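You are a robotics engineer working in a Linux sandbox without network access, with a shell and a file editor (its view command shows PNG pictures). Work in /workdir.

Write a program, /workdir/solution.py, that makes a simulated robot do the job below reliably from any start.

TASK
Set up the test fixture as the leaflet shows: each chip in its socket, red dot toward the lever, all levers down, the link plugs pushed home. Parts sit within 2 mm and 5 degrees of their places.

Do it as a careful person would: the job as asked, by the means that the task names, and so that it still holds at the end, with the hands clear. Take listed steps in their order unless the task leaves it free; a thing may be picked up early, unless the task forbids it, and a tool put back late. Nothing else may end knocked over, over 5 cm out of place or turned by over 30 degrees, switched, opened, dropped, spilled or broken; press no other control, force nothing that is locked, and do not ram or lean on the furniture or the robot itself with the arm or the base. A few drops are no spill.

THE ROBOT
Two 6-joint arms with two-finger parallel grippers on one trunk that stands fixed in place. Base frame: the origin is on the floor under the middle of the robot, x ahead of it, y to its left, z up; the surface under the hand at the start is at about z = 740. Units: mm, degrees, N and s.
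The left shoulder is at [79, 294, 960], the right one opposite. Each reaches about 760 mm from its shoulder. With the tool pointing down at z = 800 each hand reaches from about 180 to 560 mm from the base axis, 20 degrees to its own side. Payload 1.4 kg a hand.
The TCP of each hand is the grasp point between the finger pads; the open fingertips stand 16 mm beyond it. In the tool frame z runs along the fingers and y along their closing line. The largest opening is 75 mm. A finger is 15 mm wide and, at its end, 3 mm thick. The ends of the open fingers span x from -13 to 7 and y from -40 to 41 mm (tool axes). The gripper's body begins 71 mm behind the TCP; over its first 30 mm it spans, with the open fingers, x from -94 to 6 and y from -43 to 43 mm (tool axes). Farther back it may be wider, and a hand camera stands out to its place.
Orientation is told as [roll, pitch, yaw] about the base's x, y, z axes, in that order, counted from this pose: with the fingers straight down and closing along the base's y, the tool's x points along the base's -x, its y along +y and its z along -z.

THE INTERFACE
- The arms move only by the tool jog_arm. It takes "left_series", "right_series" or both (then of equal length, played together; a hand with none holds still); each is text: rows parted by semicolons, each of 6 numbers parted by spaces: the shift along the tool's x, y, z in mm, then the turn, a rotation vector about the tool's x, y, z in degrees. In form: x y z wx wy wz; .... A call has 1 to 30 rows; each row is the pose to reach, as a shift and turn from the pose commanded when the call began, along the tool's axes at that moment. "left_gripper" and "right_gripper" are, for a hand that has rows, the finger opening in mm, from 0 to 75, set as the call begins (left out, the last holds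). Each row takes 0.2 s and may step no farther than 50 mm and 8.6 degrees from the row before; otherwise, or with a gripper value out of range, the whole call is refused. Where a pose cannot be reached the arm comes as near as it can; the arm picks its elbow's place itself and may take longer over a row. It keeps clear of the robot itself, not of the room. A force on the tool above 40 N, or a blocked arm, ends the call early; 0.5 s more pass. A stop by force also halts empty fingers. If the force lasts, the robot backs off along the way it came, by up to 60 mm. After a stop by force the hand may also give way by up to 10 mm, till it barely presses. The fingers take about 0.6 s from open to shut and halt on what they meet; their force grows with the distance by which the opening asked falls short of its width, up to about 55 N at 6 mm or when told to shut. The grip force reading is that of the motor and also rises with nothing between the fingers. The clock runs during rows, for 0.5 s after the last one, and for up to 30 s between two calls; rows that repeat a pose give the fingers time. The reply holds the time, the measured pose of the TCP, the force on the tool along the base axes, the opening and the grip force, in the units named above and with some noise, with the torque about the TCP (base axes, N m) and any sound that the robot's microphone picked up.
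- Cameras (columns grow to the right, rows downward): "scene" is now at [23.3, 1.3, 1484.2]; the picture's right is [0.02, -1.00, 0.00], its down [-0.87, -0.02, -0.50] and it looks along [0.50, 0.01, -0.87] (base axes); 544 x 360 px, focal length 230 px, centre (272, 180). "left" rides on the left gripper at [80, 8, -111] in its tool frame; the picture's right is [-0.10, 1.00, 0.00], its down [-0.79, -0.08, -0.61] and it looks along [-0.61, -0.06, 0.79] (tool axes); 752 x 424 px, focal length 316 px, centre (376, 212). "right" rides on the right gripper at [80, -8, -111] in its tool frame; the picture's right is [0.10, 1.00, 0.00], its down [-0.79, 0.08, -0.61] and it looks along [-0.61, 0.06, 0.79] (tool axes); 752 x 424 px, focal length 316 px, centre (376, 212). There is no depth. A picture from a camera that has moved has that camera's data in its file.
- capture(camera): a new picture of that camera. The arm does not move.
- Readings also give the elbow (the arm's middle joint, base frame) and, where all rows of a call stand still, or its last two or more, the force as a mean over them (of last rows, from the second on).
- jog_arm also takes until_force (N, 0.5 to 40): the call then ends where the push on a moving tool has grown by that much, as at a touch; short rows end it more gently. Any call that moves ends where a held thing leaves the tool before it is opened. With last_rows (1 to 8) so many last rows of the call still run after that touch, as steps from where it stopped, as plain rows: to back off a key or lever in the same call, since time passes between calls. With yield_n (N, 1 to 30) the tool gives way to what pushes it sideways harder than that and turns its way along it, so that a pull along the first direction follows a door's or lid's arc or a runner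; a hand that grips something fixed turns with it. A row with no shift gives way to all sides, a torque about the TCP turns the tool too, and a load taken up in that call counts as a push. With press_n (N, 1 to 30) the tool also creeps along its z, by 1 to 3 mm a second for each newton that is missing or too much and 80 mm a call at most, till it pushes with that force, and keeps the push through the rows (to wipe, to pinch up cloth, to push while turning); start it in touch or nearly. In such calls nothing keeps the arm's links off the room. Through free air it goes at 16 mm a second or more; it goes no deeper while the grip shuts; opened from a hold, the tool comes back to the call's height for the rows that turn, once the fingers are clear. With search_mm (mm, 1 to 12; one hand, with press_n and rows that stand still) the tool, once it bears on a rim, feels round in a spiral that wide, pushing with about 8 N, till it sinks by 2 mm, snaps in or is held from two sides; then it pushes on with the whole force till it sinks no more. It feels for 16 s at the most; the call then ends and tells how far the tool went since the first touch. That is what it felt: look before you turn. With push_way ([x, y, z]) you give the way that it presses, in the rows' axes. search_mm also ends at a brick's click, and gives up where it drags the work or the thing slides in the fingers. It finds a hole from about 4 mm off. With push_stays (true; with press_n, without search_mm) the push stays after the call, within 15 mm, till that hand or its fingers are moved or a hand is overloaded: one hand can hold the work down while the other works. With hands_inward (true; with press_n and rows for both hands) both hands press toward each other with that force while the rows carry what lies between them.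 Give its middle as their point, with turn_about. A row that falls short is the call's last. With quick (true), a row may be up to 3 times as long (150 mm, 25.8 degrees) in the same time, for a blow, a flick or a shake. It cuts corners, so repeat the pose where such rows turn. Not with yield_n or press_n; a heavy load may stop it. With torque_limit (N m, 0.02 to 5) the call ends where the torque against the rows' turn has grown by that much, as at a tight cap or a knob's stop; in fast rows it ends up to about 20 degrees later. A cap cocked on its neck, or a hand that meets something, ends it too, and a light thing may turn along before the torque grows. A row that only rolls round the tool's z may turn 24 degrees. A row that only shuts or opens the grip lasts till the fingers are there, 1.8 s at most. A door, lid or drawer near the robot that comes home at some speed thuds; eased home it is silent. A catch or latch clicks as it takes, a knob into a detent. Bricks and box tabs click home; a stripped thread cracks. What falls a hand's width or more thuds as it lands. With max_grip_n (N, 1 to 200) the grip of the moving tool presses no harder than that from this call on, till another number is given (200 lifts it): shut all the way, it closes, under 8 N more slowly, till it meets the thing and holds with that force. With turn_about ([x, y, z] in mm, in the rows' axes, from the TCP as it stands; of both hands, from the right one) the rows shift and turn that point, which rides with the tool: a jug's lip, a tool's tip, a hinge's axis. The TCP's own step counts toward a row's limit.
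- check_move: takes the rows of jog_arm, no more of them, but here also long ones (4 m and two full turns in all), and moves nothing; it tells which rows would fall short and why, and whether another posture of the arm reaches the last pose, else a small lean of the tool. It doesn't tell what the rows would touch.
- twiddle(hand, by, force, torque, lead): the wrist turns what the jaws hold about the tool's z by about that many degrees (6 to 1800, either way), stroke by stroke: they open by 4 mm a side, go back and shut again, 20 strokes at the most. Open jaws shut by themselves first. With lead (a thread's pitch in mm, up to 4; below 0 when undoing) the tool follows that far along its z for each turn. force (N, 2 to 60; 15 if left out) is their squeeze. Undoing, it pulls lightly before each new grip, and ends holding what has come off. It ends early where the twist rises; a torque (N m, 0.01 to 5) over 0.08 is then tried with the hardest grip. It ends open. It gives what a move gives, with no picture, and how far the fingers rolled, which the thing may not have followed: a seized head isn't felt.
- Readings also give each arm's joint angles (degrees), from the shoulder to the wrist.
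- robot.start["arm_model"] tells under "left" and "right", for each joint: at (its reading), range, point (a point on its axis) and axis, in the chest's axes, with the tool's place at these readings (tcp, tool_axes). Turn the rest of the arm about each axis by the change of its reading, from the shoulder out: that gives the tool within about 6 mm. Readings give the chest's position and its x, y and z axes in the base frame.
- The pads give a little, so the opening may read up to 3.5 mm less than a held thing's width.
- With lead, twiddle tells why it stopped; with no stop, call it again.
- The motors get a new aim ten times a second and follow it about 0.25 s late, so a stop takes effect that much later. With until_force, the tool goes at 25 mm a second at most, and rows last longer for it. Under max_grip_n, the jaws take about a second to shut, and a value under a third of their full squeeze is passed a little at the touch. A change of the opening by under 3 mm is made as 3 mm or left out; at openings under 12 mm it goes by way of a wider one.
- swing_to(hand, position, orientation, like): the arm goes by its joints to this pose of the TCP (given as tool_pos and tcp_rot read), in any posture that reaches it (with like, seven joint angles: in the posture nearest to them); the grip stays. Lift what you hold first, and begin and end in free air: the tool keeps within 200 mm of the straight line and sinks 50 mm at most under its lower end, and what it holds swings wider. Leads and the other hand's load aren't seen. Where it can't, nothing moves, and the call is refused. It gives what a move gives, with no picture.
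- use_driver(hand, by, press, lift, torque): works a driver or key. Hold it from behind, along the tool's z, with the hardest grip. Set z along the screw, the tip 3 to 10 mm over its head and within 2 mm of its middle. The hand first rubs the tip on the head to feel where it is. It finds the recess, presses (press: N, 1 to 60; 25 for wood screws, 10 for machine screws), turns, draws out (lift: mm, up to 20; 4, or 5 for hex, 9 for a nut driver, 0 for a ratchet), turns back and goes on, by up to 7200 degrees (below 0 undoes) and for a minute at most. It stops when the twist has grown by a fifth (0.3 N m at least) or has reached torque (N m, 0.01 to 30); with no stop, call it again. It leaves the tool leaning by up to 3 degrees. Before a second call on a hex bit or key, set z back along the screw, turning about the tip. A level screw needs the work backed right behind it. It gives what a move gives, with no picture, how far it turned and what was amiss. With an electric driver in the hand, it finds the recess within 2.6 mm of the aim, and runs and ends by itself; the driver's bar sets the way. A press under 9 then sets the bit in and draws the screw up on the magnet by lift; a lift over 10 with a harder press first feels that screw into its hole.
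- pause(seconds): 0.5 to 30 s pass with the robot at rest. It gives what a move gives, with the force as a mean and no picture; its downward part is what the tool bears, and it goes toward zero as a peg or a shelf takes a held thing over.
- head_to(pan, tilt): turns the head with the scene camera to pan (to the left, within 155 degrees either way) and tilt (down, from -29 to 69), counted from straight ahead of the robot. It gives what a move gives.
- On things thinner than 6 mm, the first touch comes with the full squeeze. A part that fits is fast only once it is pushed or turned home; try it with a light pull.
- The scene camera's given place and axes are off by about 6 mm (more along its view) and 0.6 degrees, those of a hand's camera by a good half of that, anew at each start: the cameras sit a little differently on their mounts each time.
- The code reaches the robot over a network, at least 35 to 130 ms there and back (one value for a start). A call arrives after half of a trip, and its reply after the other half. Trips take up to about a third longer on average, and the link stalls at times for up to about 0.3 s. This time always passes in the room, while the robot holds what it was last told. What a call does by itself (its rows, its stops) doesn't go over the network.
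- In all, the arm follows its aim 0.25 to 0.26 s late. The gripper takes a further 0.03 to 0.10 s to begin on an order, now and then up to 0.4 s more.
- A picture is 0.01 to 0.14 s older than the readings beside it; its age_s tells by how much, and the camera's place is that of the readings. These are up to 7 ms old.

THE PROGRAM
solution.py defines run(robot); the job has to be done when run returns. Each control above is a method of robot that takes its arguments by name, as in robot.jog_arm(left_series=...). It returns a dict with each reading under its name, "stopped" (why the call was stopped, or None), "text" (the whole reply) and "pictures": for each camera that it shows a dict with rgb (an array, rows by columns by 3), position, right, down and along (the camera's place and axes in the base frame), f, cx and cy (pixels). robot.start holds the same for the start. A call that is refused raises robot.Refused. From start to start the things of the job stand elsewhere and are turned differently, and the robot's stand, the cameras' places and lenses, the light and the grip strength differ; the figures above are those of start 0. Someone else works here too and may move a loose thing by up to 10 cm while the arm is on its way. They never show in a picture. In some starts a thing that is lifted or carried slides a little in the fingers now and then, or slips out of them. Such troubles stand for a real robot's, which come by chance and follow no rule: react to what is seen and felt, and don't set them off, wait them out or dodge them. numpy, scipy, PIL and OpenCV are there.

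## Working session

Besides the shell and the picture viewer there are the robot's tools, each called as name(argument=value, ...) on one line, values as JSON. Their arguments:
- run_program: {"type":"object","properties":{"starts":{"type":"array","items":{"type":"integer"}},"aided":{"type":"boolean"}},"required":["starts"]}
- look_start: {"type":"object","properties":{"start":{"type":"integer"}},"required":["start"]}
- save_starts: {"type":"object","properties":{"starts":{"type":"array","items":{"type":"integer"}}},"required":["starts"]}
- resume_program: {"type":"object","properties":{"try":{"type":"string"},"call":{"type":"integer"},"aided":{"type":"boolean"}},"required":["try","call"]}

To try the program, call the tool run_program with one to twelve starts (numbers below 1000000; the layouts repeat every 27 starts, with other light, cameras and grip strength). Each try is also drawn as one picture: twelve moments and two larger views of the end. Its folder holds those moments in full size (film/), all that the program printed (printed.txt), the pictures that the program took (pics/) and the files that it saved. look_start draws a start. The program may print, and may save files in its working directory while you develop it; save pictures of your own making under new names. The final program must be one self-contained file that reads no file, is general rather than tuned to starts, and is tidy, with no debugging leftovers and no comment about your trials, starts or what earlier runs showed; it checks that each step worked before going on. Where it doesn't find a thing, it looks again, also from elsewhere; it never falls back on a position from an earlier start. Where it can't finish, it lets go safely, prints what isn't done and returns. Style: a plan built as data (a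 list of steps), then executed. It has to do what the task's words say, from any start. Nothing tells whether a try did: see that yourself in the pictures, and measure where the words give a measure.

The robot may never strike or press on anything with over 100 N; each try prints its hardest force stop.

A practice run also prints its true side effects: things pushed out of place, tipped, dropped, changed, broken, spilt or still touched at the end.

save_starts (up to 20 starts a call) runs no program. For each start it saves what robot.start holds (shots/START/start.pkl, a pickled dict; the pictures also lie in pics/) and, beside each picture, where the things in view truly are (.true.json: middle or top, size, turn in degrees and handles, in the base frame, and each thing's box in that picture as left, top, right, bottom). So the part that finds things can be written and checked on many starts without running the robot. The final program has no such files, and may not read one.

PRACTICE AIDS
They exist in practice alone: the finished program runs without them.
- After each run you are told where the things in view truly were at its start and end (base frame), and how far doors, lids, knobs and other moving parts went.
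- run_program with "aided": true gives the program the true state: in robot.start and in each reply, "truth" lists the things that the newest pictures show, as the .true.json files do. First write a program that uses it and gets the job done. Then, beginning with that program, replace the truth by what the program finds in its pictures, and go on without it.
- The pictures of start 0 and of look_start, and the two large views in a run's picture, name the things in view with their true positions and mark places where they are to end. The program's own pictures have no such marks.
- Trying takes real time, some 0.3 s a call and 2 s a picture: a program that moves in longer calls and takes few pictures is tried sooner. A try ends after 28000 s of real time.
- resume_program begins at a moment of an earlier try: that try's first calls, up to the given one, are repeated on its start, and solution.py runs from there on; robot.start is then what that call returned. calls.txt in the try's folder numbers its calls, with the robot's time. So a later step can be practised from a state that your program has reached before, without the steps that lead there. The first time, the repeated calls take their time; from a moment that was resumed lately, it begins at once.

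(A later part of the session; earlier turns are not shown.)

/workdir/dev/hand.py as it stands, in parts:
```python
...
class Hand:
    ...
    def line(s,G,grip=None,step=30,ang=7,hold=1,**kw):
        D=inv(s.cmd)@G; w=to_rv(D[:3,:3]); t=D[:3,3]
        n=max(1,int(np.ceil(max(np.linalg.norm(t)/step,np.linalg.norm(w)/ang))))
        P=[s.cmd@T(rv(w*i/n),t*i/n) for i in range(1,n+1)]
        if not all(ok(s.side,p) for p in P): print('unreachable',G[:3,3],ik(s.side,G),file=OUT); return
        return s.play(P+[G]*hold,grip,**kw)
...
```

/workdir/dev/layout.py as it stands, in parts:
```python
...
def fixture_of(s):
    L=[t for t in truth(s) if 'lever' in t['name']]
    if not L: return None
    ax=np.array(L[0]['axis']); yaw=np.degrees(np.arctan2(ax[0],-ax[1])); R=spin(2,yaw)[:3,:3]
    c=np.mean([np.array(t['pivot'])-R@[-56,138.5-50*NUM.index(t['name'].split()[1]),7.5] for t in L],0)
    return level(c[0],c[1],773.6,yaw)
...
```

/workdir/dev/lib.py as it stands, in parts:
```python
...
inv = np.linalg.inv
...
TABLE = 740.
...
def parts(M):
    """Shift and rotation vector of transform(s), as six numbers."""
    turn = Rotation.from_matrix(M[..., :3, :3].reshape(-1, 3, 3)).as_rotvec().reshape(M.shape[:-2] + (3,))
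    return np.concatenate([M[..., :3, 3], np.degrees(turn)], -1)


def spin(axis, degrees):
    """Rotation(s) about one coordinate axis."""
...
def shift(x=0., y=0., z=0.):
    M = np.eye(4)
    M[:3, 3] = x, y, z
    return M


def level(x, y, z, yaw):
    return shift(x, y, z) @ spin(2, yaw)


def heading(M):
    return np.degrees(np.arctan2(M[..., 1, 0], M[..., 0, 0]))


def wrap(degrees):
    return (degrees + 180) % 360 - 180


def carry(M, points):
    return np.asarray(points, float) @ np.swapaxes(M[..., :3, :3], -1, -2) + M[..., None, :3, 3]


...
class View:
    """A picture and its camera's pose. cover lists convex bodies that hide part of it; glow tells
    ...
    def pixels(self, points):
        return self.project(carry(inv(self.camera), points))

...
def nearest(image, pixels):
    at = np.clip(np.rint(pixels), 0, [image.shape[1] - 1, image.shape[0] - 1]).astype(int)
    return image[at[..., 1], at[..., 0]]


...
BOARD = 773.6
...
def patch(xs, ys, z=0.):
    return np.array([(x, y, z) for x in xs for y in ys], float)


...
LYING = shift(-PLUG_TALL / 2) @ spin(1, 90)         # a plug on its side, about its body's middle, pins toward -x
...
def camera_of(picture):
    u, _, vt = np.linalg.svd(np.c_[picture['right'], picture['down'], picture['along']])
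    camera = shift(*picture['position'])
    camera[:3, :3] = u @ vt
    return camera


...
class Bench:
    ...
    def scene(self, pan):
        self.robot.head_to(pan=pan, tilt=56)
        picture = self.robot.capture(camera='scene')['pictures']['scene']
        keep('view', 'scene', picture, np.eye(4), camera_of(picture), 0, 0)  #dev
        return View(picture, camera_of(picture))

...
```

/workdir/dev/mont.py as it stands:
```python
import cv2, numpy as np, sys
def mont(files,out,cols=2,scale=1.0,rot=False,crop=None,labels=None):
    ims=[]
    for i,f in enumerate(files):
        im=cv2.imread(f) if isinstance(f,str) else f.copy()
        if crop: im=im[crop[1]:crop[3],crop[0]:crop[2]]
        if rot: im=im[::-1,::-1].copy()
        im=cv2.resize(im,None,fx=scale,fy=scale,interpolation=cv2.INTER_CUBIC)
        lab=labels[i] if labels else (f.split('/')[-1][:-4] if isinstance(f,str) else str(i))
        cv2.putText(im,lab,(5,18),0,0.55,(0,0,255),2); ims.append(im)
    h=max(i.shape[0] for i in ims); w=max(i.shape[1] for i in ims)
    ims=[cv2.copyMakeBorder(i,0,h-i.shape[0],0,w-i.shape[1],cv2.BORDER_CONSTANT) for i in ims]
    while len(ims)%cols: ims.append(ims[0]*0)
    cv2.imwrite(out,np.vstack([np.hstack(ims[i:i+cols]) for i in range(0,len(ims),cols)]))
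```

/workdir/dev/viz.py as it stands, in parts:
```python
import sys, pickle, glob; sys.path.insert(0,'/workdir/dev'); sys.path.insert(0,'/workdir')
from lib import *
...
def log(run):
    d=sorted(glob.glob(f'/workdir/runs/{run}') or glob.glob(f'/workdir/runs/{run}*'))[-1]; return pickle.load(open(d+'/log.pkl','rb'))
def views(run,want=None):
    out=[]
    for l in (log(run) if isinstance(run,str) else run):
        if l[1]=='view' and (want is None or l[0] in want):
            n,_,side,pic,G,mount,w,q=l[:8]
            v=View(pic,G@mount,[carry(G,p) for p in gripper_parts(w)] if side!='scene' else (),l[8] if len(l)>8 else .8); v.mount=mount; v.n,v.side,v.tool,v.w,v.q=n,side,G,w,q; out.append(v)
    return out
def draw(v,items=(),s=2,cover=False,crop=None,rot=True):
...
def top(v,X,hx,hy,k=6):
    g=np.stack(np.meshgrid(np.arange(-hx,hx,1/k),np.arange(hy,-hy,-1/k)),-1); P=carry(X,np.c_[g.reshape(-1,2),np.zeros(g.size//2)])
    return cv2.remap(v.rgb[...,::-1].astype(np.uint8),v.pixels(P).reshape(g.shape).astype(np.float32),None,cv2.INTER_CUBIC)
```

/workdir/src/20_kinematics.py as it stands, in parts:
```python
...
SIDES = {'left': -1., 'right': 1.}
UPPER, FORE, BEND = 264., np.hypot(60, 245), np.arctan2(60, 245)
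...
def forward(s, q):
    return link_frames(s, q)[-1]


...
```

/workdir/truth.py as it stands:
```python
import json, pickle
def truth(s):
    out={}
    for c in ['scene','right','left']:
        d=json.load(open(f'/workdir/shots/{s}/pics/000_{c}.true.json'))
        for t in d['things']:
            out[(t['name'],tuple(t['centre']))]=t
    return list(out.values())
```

View /workdir/v/a.png

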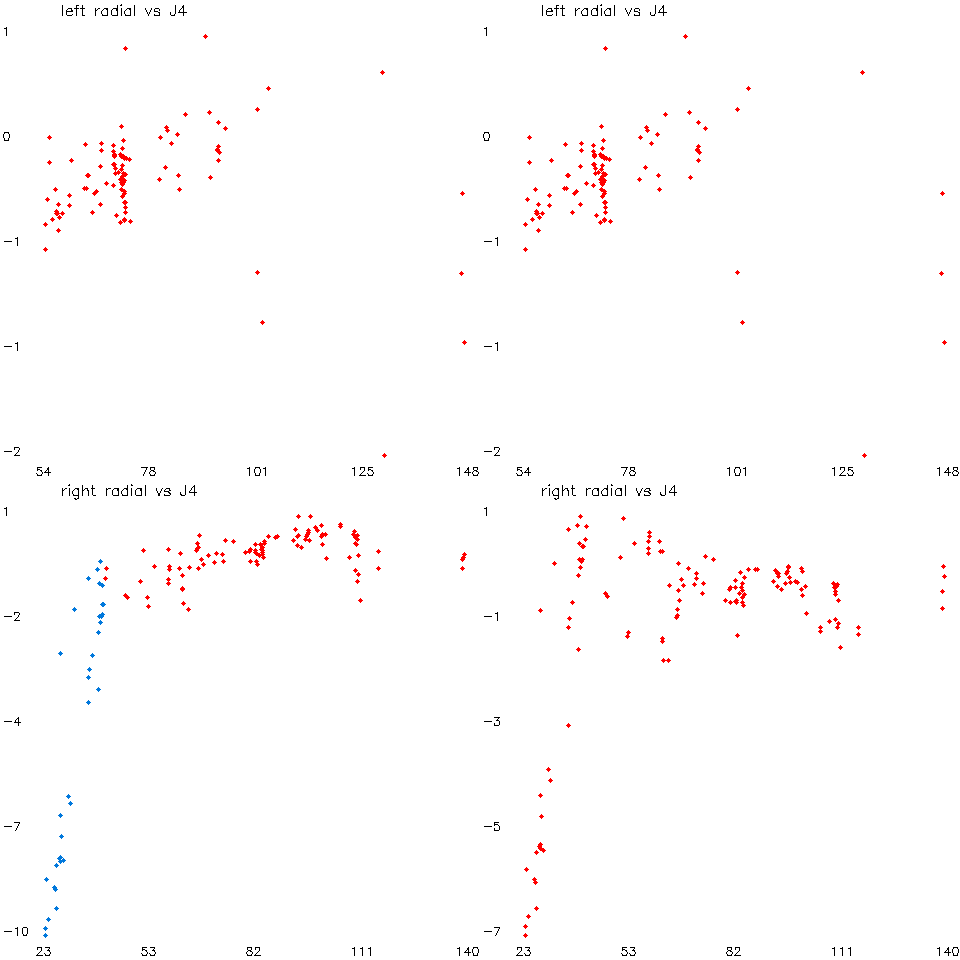

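```bash
cd /workdir && cat > /tmp/sg3.py <<'E'
import sys; sys.path.insert(0,'/workdir/dev')
from viz import *
from layout import fixture_of
F,out=pickle.load(open(f'/tmp/sg_{sys.argv[1]}.pkl','rb')); T=fixture_of(int(sys.argv[1].split('start')[1])%27)
print(parts(F).round(1),parts(T).round(1),UPPER+FORE)
def span(s,G):
    R=G[:3,:3]; w=G[:3,3]-44*R[:,0]-166.25*R[:,2]-[60,-300*s,960]; az=np.arctan2(w[1],w[0]); A=spin(2,-np.degrees(az))[:3,:3]@R
    p=np.arctan2(A[0,2],A[2,2]); return np.hypot(np.hypot(w[0],w[1])-20-74*np.sin(p),w[2]-74*np.cos(p))
for side in SIDES:
  s=SIDES[side]
  for n,sd,q,G,I,c in sorted([o for o in out if o[1]==side],key=lambda o:o[2][2])[:44:2]:
    if q[2]<60: print(n,sd[0],q.round(),c,'read %.1f true %.1f'%(span(s,forward(s,q)),span(s,T@inv(F)@G)))
E
python3 /tmp/sg3.py 023_start76; for r in 023_start54 023_start55 023_start79 022_start28; do python3 - <<E
import sys; sys.path.insert(0,'/workdir/dev')
from viz import *
from layout import fixture_of
import glob
try:
    L=log('$r'); F=[l[2] for l in L if l[1]=='fixture'][0]; print('$r',parts(inv(fixture_of(int('$r'.split('start')[1])%27))@F).round(1))
except Exception as e: print(e)
E
done
```

```text
[505.  -66.  773.6   0.    0.   -0.4] [510.  -69.5 773.6   0.    0.    0. ] 516.2399651125888
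159 l [29. 51. 54. 63. 89. -1.] 546 read 484.5 true 472.5
197 l [29. 51. 55. 62. 89. -1.] 540 read 483.5 true 471.7
1028 l [ 27.  58.  55.  43. 103.  24.] 217 read 483.0 true 471.3
1030 l [ 28.  60.  57.  39. 103.  24.] 224 read 480.8 true 469.0
326 l [29. 50. 57. 62. 89. -1.] 547 read 480.3 true 468.5
122 l [29. 50. 57. 61. 89. -1.] 556 read 480.0 true 468.2
216 l [29. 50. 57. 62. 89. -1.] 552 read 479.6 true 467.6
307 l [29. 49. 58. 61. 89. -1.] 546 read 478.3 true 466.5
137 l [30. 47. 60. 60. 99. 28.] 542 read 475.3 true 464.4
882 r [ 26.  79.  23.  30.  81. -11.] 85 read 514.4 true 516.9
844 r [27. 71. 24. 44. 91. -1.] 66 read 514.2 true 515.7
828 r [ 26.  77.  26.  29.  81. -11.] 86 read 513.2 true 517.2
841 r [ 24.  77.  27.  31.  71. -22.] 116 read 513.0 true 518.2
857 r [ 24.  76.  28.  31.  71. -22.] 100 read 512.5 true 516.3
812 r [ 26.  76.  28.  28.  81. -11.] 83 read 512.4 true 516.4
808 r [27. 69. 28. 42. 91. -1.] 66 read 512.3 true 515.1
875 r [ 24.  77.  29.  30.  71. -22.] 133 read 511.9 true 518.3
805 r [ 24.  75.  31.  30.  71. -22.] 95 read 510.7 true 516.6
839 r [ 30.  73.  35.  24. 101.  10.] 53 read 507.0 true 511.8
916 r [ 29.  69.  36.  74. 113. -87.] 242 read 506.9 true 513.6
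894 r [ 30.  72.  37.  24. 101.  10.] 52 read 506.0 true 511.2
803 r [ 30.  71.  38.  24. 101.  10.] 48 read 504.6 true 510.2
853 r [29. 64. 39. 37. 91. -1.] 63 read 504.2 true 511.2
837 r [28. 63. 39. 37. 91. -1.] 63 read 504.0 true 510.7
892 r [29. 63. 39. 36. 91. -1.] 66 read 503.6 true 510.8
444 r [ 43.  66.  39.  56. 104.  41.] 433 read 503.4 true 508.8
871 r [28. 63. 40. 36. 91. -1.] 66 read 503.0 true 510.8
442 r [ 43.  64.  41.  57. 104.  40.] 464 read 502.3 true 507.7
41 r [20. 55. 46. 68. 91. -1.] 527 read 495.4 true 503.4
965 r [ 29.  59.  51.  45. 103.  26.] 326 read 489.6 true 497.6
922 r [ 19.  59.  52.  66.  98. -93.] 180 read 487.6 true 497.7
023_start54 [ 5.3 -3.2  0.   0.   0.  -0. ]
023_start55 [-4.2 -1.3  0.   0.   0.  -0.2]
023_start79 [ 7.7 -8.6  0.   0.   0.  -0.2]
list index out of range
```

```bash
cd /workdir && cat > /tmp/lf.py <<'E'
import sys; sys.path.insert(0,'/workdir/dev')
from feas import *
for s in range(27):
    F=fixture_of(s); T=truth(s)
    l=[t for t in T if 'leaflet' in t['name']]
    P=[carry(inv(F),[t['centre']])[0,:2].round().astype(int).tolist() for t in T if 'link' in t['name']]
    print(s,F[:2,3].round(),[(carry(inv(F),[t['centre']])[0].round(),t['size'],round(wrap(t['yaw']-heading(F)))) for t in l],max(P))
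print([t for t in truth(1) if 'leaflet' in t['name']], [t for t in truth(25) if 'holder' in t['name']])
E
python3 /tmp/lf.py; cat > /tmp/pc.py <<'E'
import sys; sys.path.insert(0,'/workdir/dev')
from feas import *
import collections
C=collections.defaultdict(list)
for s in range(27):
    st=pickle.load(open(f'/workdir/shots/{s}/start.pkl','rb')); pic=st['pictures']['scene']; v=View(pic,camera_of(pic))
    import json,glob
    for side in ('scene','left','right'):
        pic=st['pictures'][side]; T=json.load(open(glob.glob(f'/workdir/shots/{s}/pics/*{side}.true.json')[0]))
        T=T if isinstance(T,list) else T.get('things',T)
        for t in T:
            if 'link' in t['name']:
                l,tp,r,b=t['box']; im=pic['rgb'][int(tp):int(b)+1,int(l):int(r)+1].reshape(-1,3).astype(float)+8; c=t['name'].split()[0]
                if c in('red','yellow') and len(im)>50:
                    m=im[im[:,0]>1.4*im[:,2]]
                    if len(m)>15: m=np.median(m,0); C[c].append((m[0]/m[1],m[1]/m[2]))
for c in C: print(c,np.percentile(C[c],[0,5,50,95,100],axis=0).round(2).T)
E
python3 /tmp/pc.py
```

```text
0 [510. -70.] [] [62, -376]
1 [510.  30.] [] [119, 18]
2 [ 510. -170.] [] [12, -433]
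3 [510. -70.] [] [178, -284]
4 [510. -70.] [] [101, -276]
5 [510. -70.] [] [141, -104]
6 [510.  30.] [] [181, -168]
7 [510. -20.] [] [205, -216]
8 [510.  30.] [] [52, -364]
9 [510. -70.] [] [119, -302]
10 [510. -20.] [] [184, -208]
11 [ 510. -120.] [] [-2, -416]
12 [510. -20.] [] [152, -322]
13 [ 510. -120.] [] [73, -362]
14 [510. -20.] [] [158, -208]
15 [ 510. -120.] [] [224, -304]
16 [510. -20.] [] [-148, -46]
17 [ 510. -120.] [] [150, -126]
18 [510.  30.] [] [143, -324]
19 [ 510. -170.] [] [120, -49]
20 [ 510. -120.] [] [176, -198]
21 [510. -20.] [] [165, -232]
22 [510. -70.] [] [190, -352]
23 [510.  30.] [] [165, -304]
24 [510. 130.] [] [138, -76]
25 [410. 311.] [(array([303., -91.,  99.]), [420.0, 193.0, 265.0], -102)] [127, 42]
26 [510. -20.] [] [148, -10]
[] []Traceback (most recent call last):
  File "/tmp/pc.py", line 13, in <module>
    l,tp,r,b=t['box']; im=pic['rgb'][int(tp):int(b)+1,int(l):int(r)+1].reshape(-1,3).astype(float)+8; c=t['name'].split()[0]
             ~^^^^^^^
KeyError: 'box'
```

```bash
cd /workdir && cat truth.py; python3 -c "
import json,glob
print(json.load(open(glob.glob('/workdir/shots/1/pics/*scene.true.json')[0])))" | cut -c1-900; cat > /tmp/sc.py <<'E'
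import sys; sys.path.insert(0,'/workdir/dev')
from viz import *
ims=[]
for r in ('023_start54','023_start55','023_start76','023_start79'):
    L=log(r); F=[l[2] for l in L if l[1]=='fixture'][0]
    v=[v for v in views(L,range(0,9)) if v.side=='scene'][-1]; del L
    im=top(v,F@shift(60,0,TABLE-BOARD),300,520,.7)
    for x in (85,150,200,250): cv2.line(im,(int((x-60+300)*.7),0),(int((x-60+300)*.7),999),(0,0,255),1)
    ims.append(im)
mont(ims,'/workdir/v/a.png',4)
E
python3 /tmp/sc.py
```

```text
import json, pickle
def truth(s):
    out={}
    for c in ['scene','right','left']:
        d=json.load(open(f'/workdir/shots/{s}/pics/000_{c}.true.json'))
        for t in d['things']:
            out[(t['name'],tuple(t['centre']))]=t
    return list(out.values())
{'time_s': 0.0, 'things': [{'name': 'white chip', 'centre': [493.0, 313.0, 755.0], 'size': [16.0, 51.0, 8.0], 'yaw': -92.0, 'tilt': 0, 'foot_top_z': [751.0, 759.0], 'box': [183, 176, 189, 185]}, {'name': 'purple chip', 'centre': [415.0, 363.0, 755.0], 'size': [16.0, 51.0, 8.0], 'yaw': 88.0, 'tilt': 0, 'foot_top_z': [751.0, 759.0], 'box': [166, 191, 173, 204]}, {'name': 'grey chip', 'centre': [491.0, 265.0, 755.0], 'size': [16.0, 51.0, 8.0], 'yaw': -92.0, 'tilt': 0, 'foot_top_z': [751.0, 759.0], 'box': [196, 173, 202, 185]}, {'name': 'purple chip', 'centre': [411.0, 268.0, 755.0], 'size': [16.0, 51.0, 8.0], 'yaw': -92.0, 'tilt': 0, 'foot_top_z': [751.0, 759.0], 'box': [192, 191, 199, 203]}, {'name': 'white chip', 'centre': [413.0, 315.0, 755.0], 'size': [16.0, 51.0, 8.0], 'yaw': 88.0, 'tilt': 0, 'foot_top_z': [751.0, 759.0], 'box': [179, 191, 186, 203]}, {'name': 'grey chip', 'centre': [4
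```

View /workdir/v/a.png

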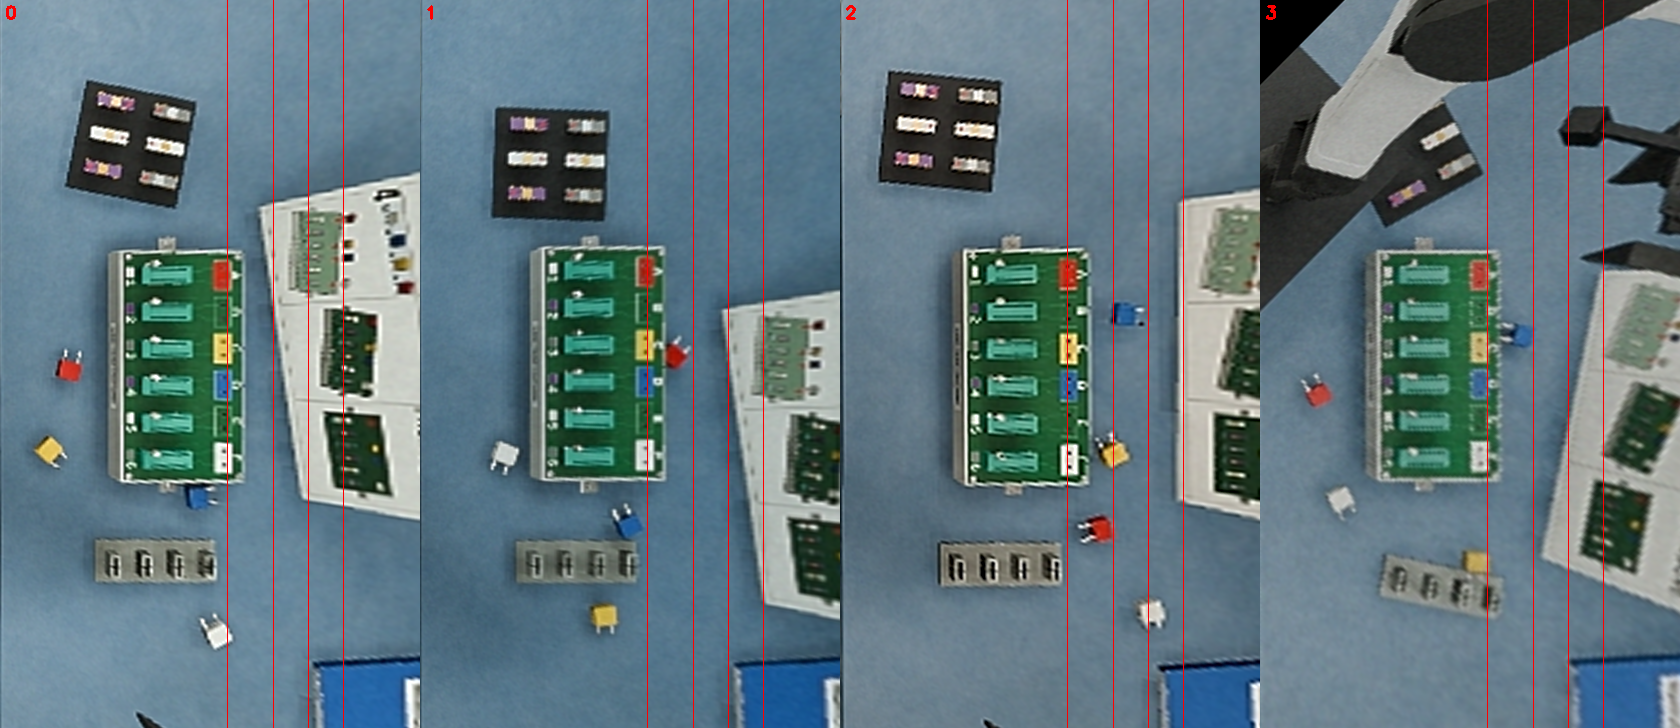

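```bash
cd /workdir && sed -i "s/if 'link' in t\['name'\]:/if 'link' in t['name'] and 'box' in t:/" /tmp/pc.py && python3 /tmp/pc.py; cat > /tmp/pc2.py <<'E'
import sys; sys.path.insert(0,'/workdir/dev')
from viz import *
v=views('023_start55',[495])[0]
X=level(619.77,39.8,745.85,-129.5)@LYING
for P in (patch((-3, 3), (-9, 0, 9), 13),):
    print(nearest(v.soft,v.pixels(carry(X,P))).round())
cv2.imwrite('/workdir/v/a.png',draw(v,s=4,crop=(X[:3,3],160,110)))
E
python3 /tmp/pc2.py
```

```text
red [[1.59 1.75 2.35 3.19 4.34]
 [0.99 1.03 1.1  1.22 1.23]]
yellow [[1.07 1.1  1.15 1.24 1.25]
 [1.33 1.34 1.76 3.   3.53]]
[[166.  48.  37.]
 [179.  53.  39.]
 [186.  52.  37.]
 [172. 175. 158.]
 [143.  30.  17.]
 [164.  35.  22.]]
```

View /workdir/v/a.png

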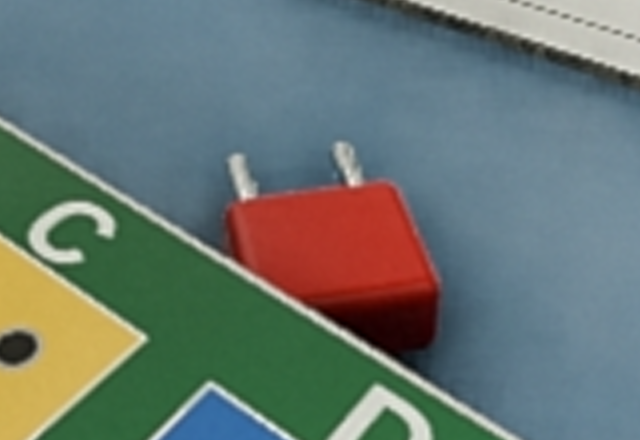

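```bash
cd /workdir && for r in 023_start54 023_start55 023_start76; do echo $r; grep -E "  down|  ahead|  seated" runs/$r/out.txt | sed 's/  */ /g; s/\[ /[/g; s/\[True, True\]//' | cut -c1-90 | awk '{printf "%s%s", $0, (/seated/?"\n":" ")}' | sed 's/\[[0-9]*\] //g' | cut -c1-230; done
```

```text
023_start54
down [1.21 1.72 3.53 0.46 1.35 -0.08] [1.7 1.3 0.1] down [-0.18 -0.05 2.08 0.14 2.26 -0.02] [-3.8 -2.5 1.8] ahead [-0.17 -0.01 2.06 0.06 2.43 0.27] [1.5 2.4 2.2] seated 0.97 161 [0.05 0.16 -0.18 -0.72 -0.07 0.08] 
down [0.04 0.51 1.45 0.1 2.51 0.01] [2.4 3.2 4.2] ahead [0.54 0.28 1.45 0.04 2.59 -0.24] [0.6 0.3 1.2] seated 0.99 164 [-0.27 -0.02 0.04 2.27 -0.15 0.17] 
down [0.38 -0.7 2.28 -0.52 0.27 0.14] [3.7 -3.1 3. ] ahead [0.4 -0.69 2.27 -0.53 0.19 0.21] [-2.7 1. 0.8] seated 0.91 151 [-0.35 -0.18 -0.01 0.57 0.08 0.06] 
down [0.24 -1.38 6.42 -0.11 0.45 -0.08] [-2.3 2.3 0.2] ahead [-0.25 -1.07 3.8 0.18 1.87 -0.22] [0.5 -0.5 1.3] seated 0.94 156 [-0.99 0.46 0.02 -0.21 0. 0.16] 
down [-1.16 -0.36 1.35 -0.06 2.65 0.19] [1.4 0.5 3.8] ahead [0.02 -0.28 1.4 0.01 3.01 0.28] [-3.7 -0.6 1.4] seated 0.98 163 [0.13 -0.24 -0.07 0.31 -0.11 -0. ] 
down [-0.18 -0.13 2.47 0.27 5.42 -0.09] [-0.2 -0.1 2.6] ahead [-0.05 -0.14 2.52 0.25 5.5 -0.09] [-2.2 -0.3 2.2] seated 0.96 160 [-0.02 -0.1 0.08 2.38 -0.24 -0.22] 
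023_start55
down [-0.22 -0.49 1.53 -0.31 2.07 0.02] [-1.4 0.4 2.7] ahead [-0.11 -0.4 1.48 -0.16 2.55 -0.09] [2.9 -1.6 0.7] seated 0.96 160 [0.25 -0.51 -0.12 0.59 -0.27 0.27] 
down [-0.71 -0.37 1.31 0.03 2.37 -0.01] [-1.1 0.7 2. ] ahead [-0.36 -0.43 1.34 0.23 2.59 -0.18] [-2.1 0.2 1.1] seated 0.97 161 [-0.53 -0.27 -0.03 -0.16 -0.17 -0.26] 
down [-1.11 -0.52 1.85 0.21 2.42 -0.01] [-0.8 -0.4 2. ] ahead [-0.97 -0.47 1.89 0.37 2.55 -0.16] [-4.3 2.3 1.7] seated 0.92 152 [-0.27 0.2 0.16 0.18 0.22 -0.89] 
down [-0.86 0.46 1.02 0.07 2.16 -0.11] [-0.2 -0.5 1.9] ahead [-0.45 0.58 1.08 0.02 2.3 -0.06] [-3.8 -4.2 0.7] seated 0.95 157 [-0.23 0.47 -0.14 1.51 -0.32 -0.27] 
down [0.04 -0.52 1.73 -0.38 0.36 0.26] [1.6 -1.3 3. ] ahead [0.28 -0.64 1.7 -0.19 0.43 0.09] [-4.6 3. 0.8] seated 0.99 164 [0.04 -0.28 -0.22 1.14 -0.02 0.18] 
down [-0.35 -0.36 2.84 -0.82 0.19 0.05] [1.9 -3.9 3.4] ahead [-0.35 -0.22 2.5 -0.49 1.51 -0.17] [-0.2 -0.8 0.5] seated 0.93 154 [-0.56 -0.01 0.08 0.77 0.13 0.37] 
023_start76
down [-1.29 -0.41 3. -0.61 2.54 0.24] [-1.6 0.7 3.8] ahead [-1.05 -0.37 2.93 -0.28 2.77 -0.07] [-2.4 -0.5 2. ] seated 0.96 159 [-1.63 -0.13 1.47 0.57 3.77 -0.18] 
down [-0.67 -0.25 1. -0.03 2.49 0.29] [-1.8 1.5 1.7] ahead [0.04 -0.38 0.96 0.22 2.47 0. ] [-1.1 -0.2 1.4] seated 0.92 153 [-0.57 0.25 0.01 0.13 0.08 -0.82] 
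down [-0.5 -0.62 1.75 0.34 2.24 0.07] [-0.3 0.6 2.5] ahead [-0.21 -0.57 1.53 0.45 2.09 -0.01] [0.4 -1. 0.4] seated 0.9 149 [-0.64 -0.38 -0.13 0.96 0.02 0.04] 
down [-0.18 0.08 1.94 -0.07 3.38 0.09] [0.9 1.8 4.1] ahead [-0.13 0.16 2.18 -0.21 3.87 -0.06] [1.1 1.4 1.8] seated 0.92 152 [0.04 -0.02 0.27 2.5 -0.73 -0.25] 
down [-0.56 0.61 0.07 0.09 2.48 -0.07] [-0.2 1.1 1.5] ahead [-0.26 0.52 -1.11 0. 2.66 0.03] [-1. -0.2 1. ] seated 0.97 161 [-3.89 0.15 1.64 -0.86 4.1 0.04] 
down [-0.09 0.38 1.77 -0.05 2.5 0.07] [0.3 0.2 4.5] ahead [0.66 0.7 1.74 -0.12 2.84 0.03] [1. 0.5 0.4] seated 0.97 161 [0.16 0.2 -0.1 0.48 -0.18 -0.27] 
down [-0.89 -0.26 1.93 0.02 2.42 0.16] [1.1 0.6 2.9] ahead [-0.85 -0.21 1.87 0.02 2.61 0.01] [-1.1 0.5 1. ] seated 0.94 156 [-0.57 -0.33 0.34 2.67 -0.51 -0.3 ] 
```

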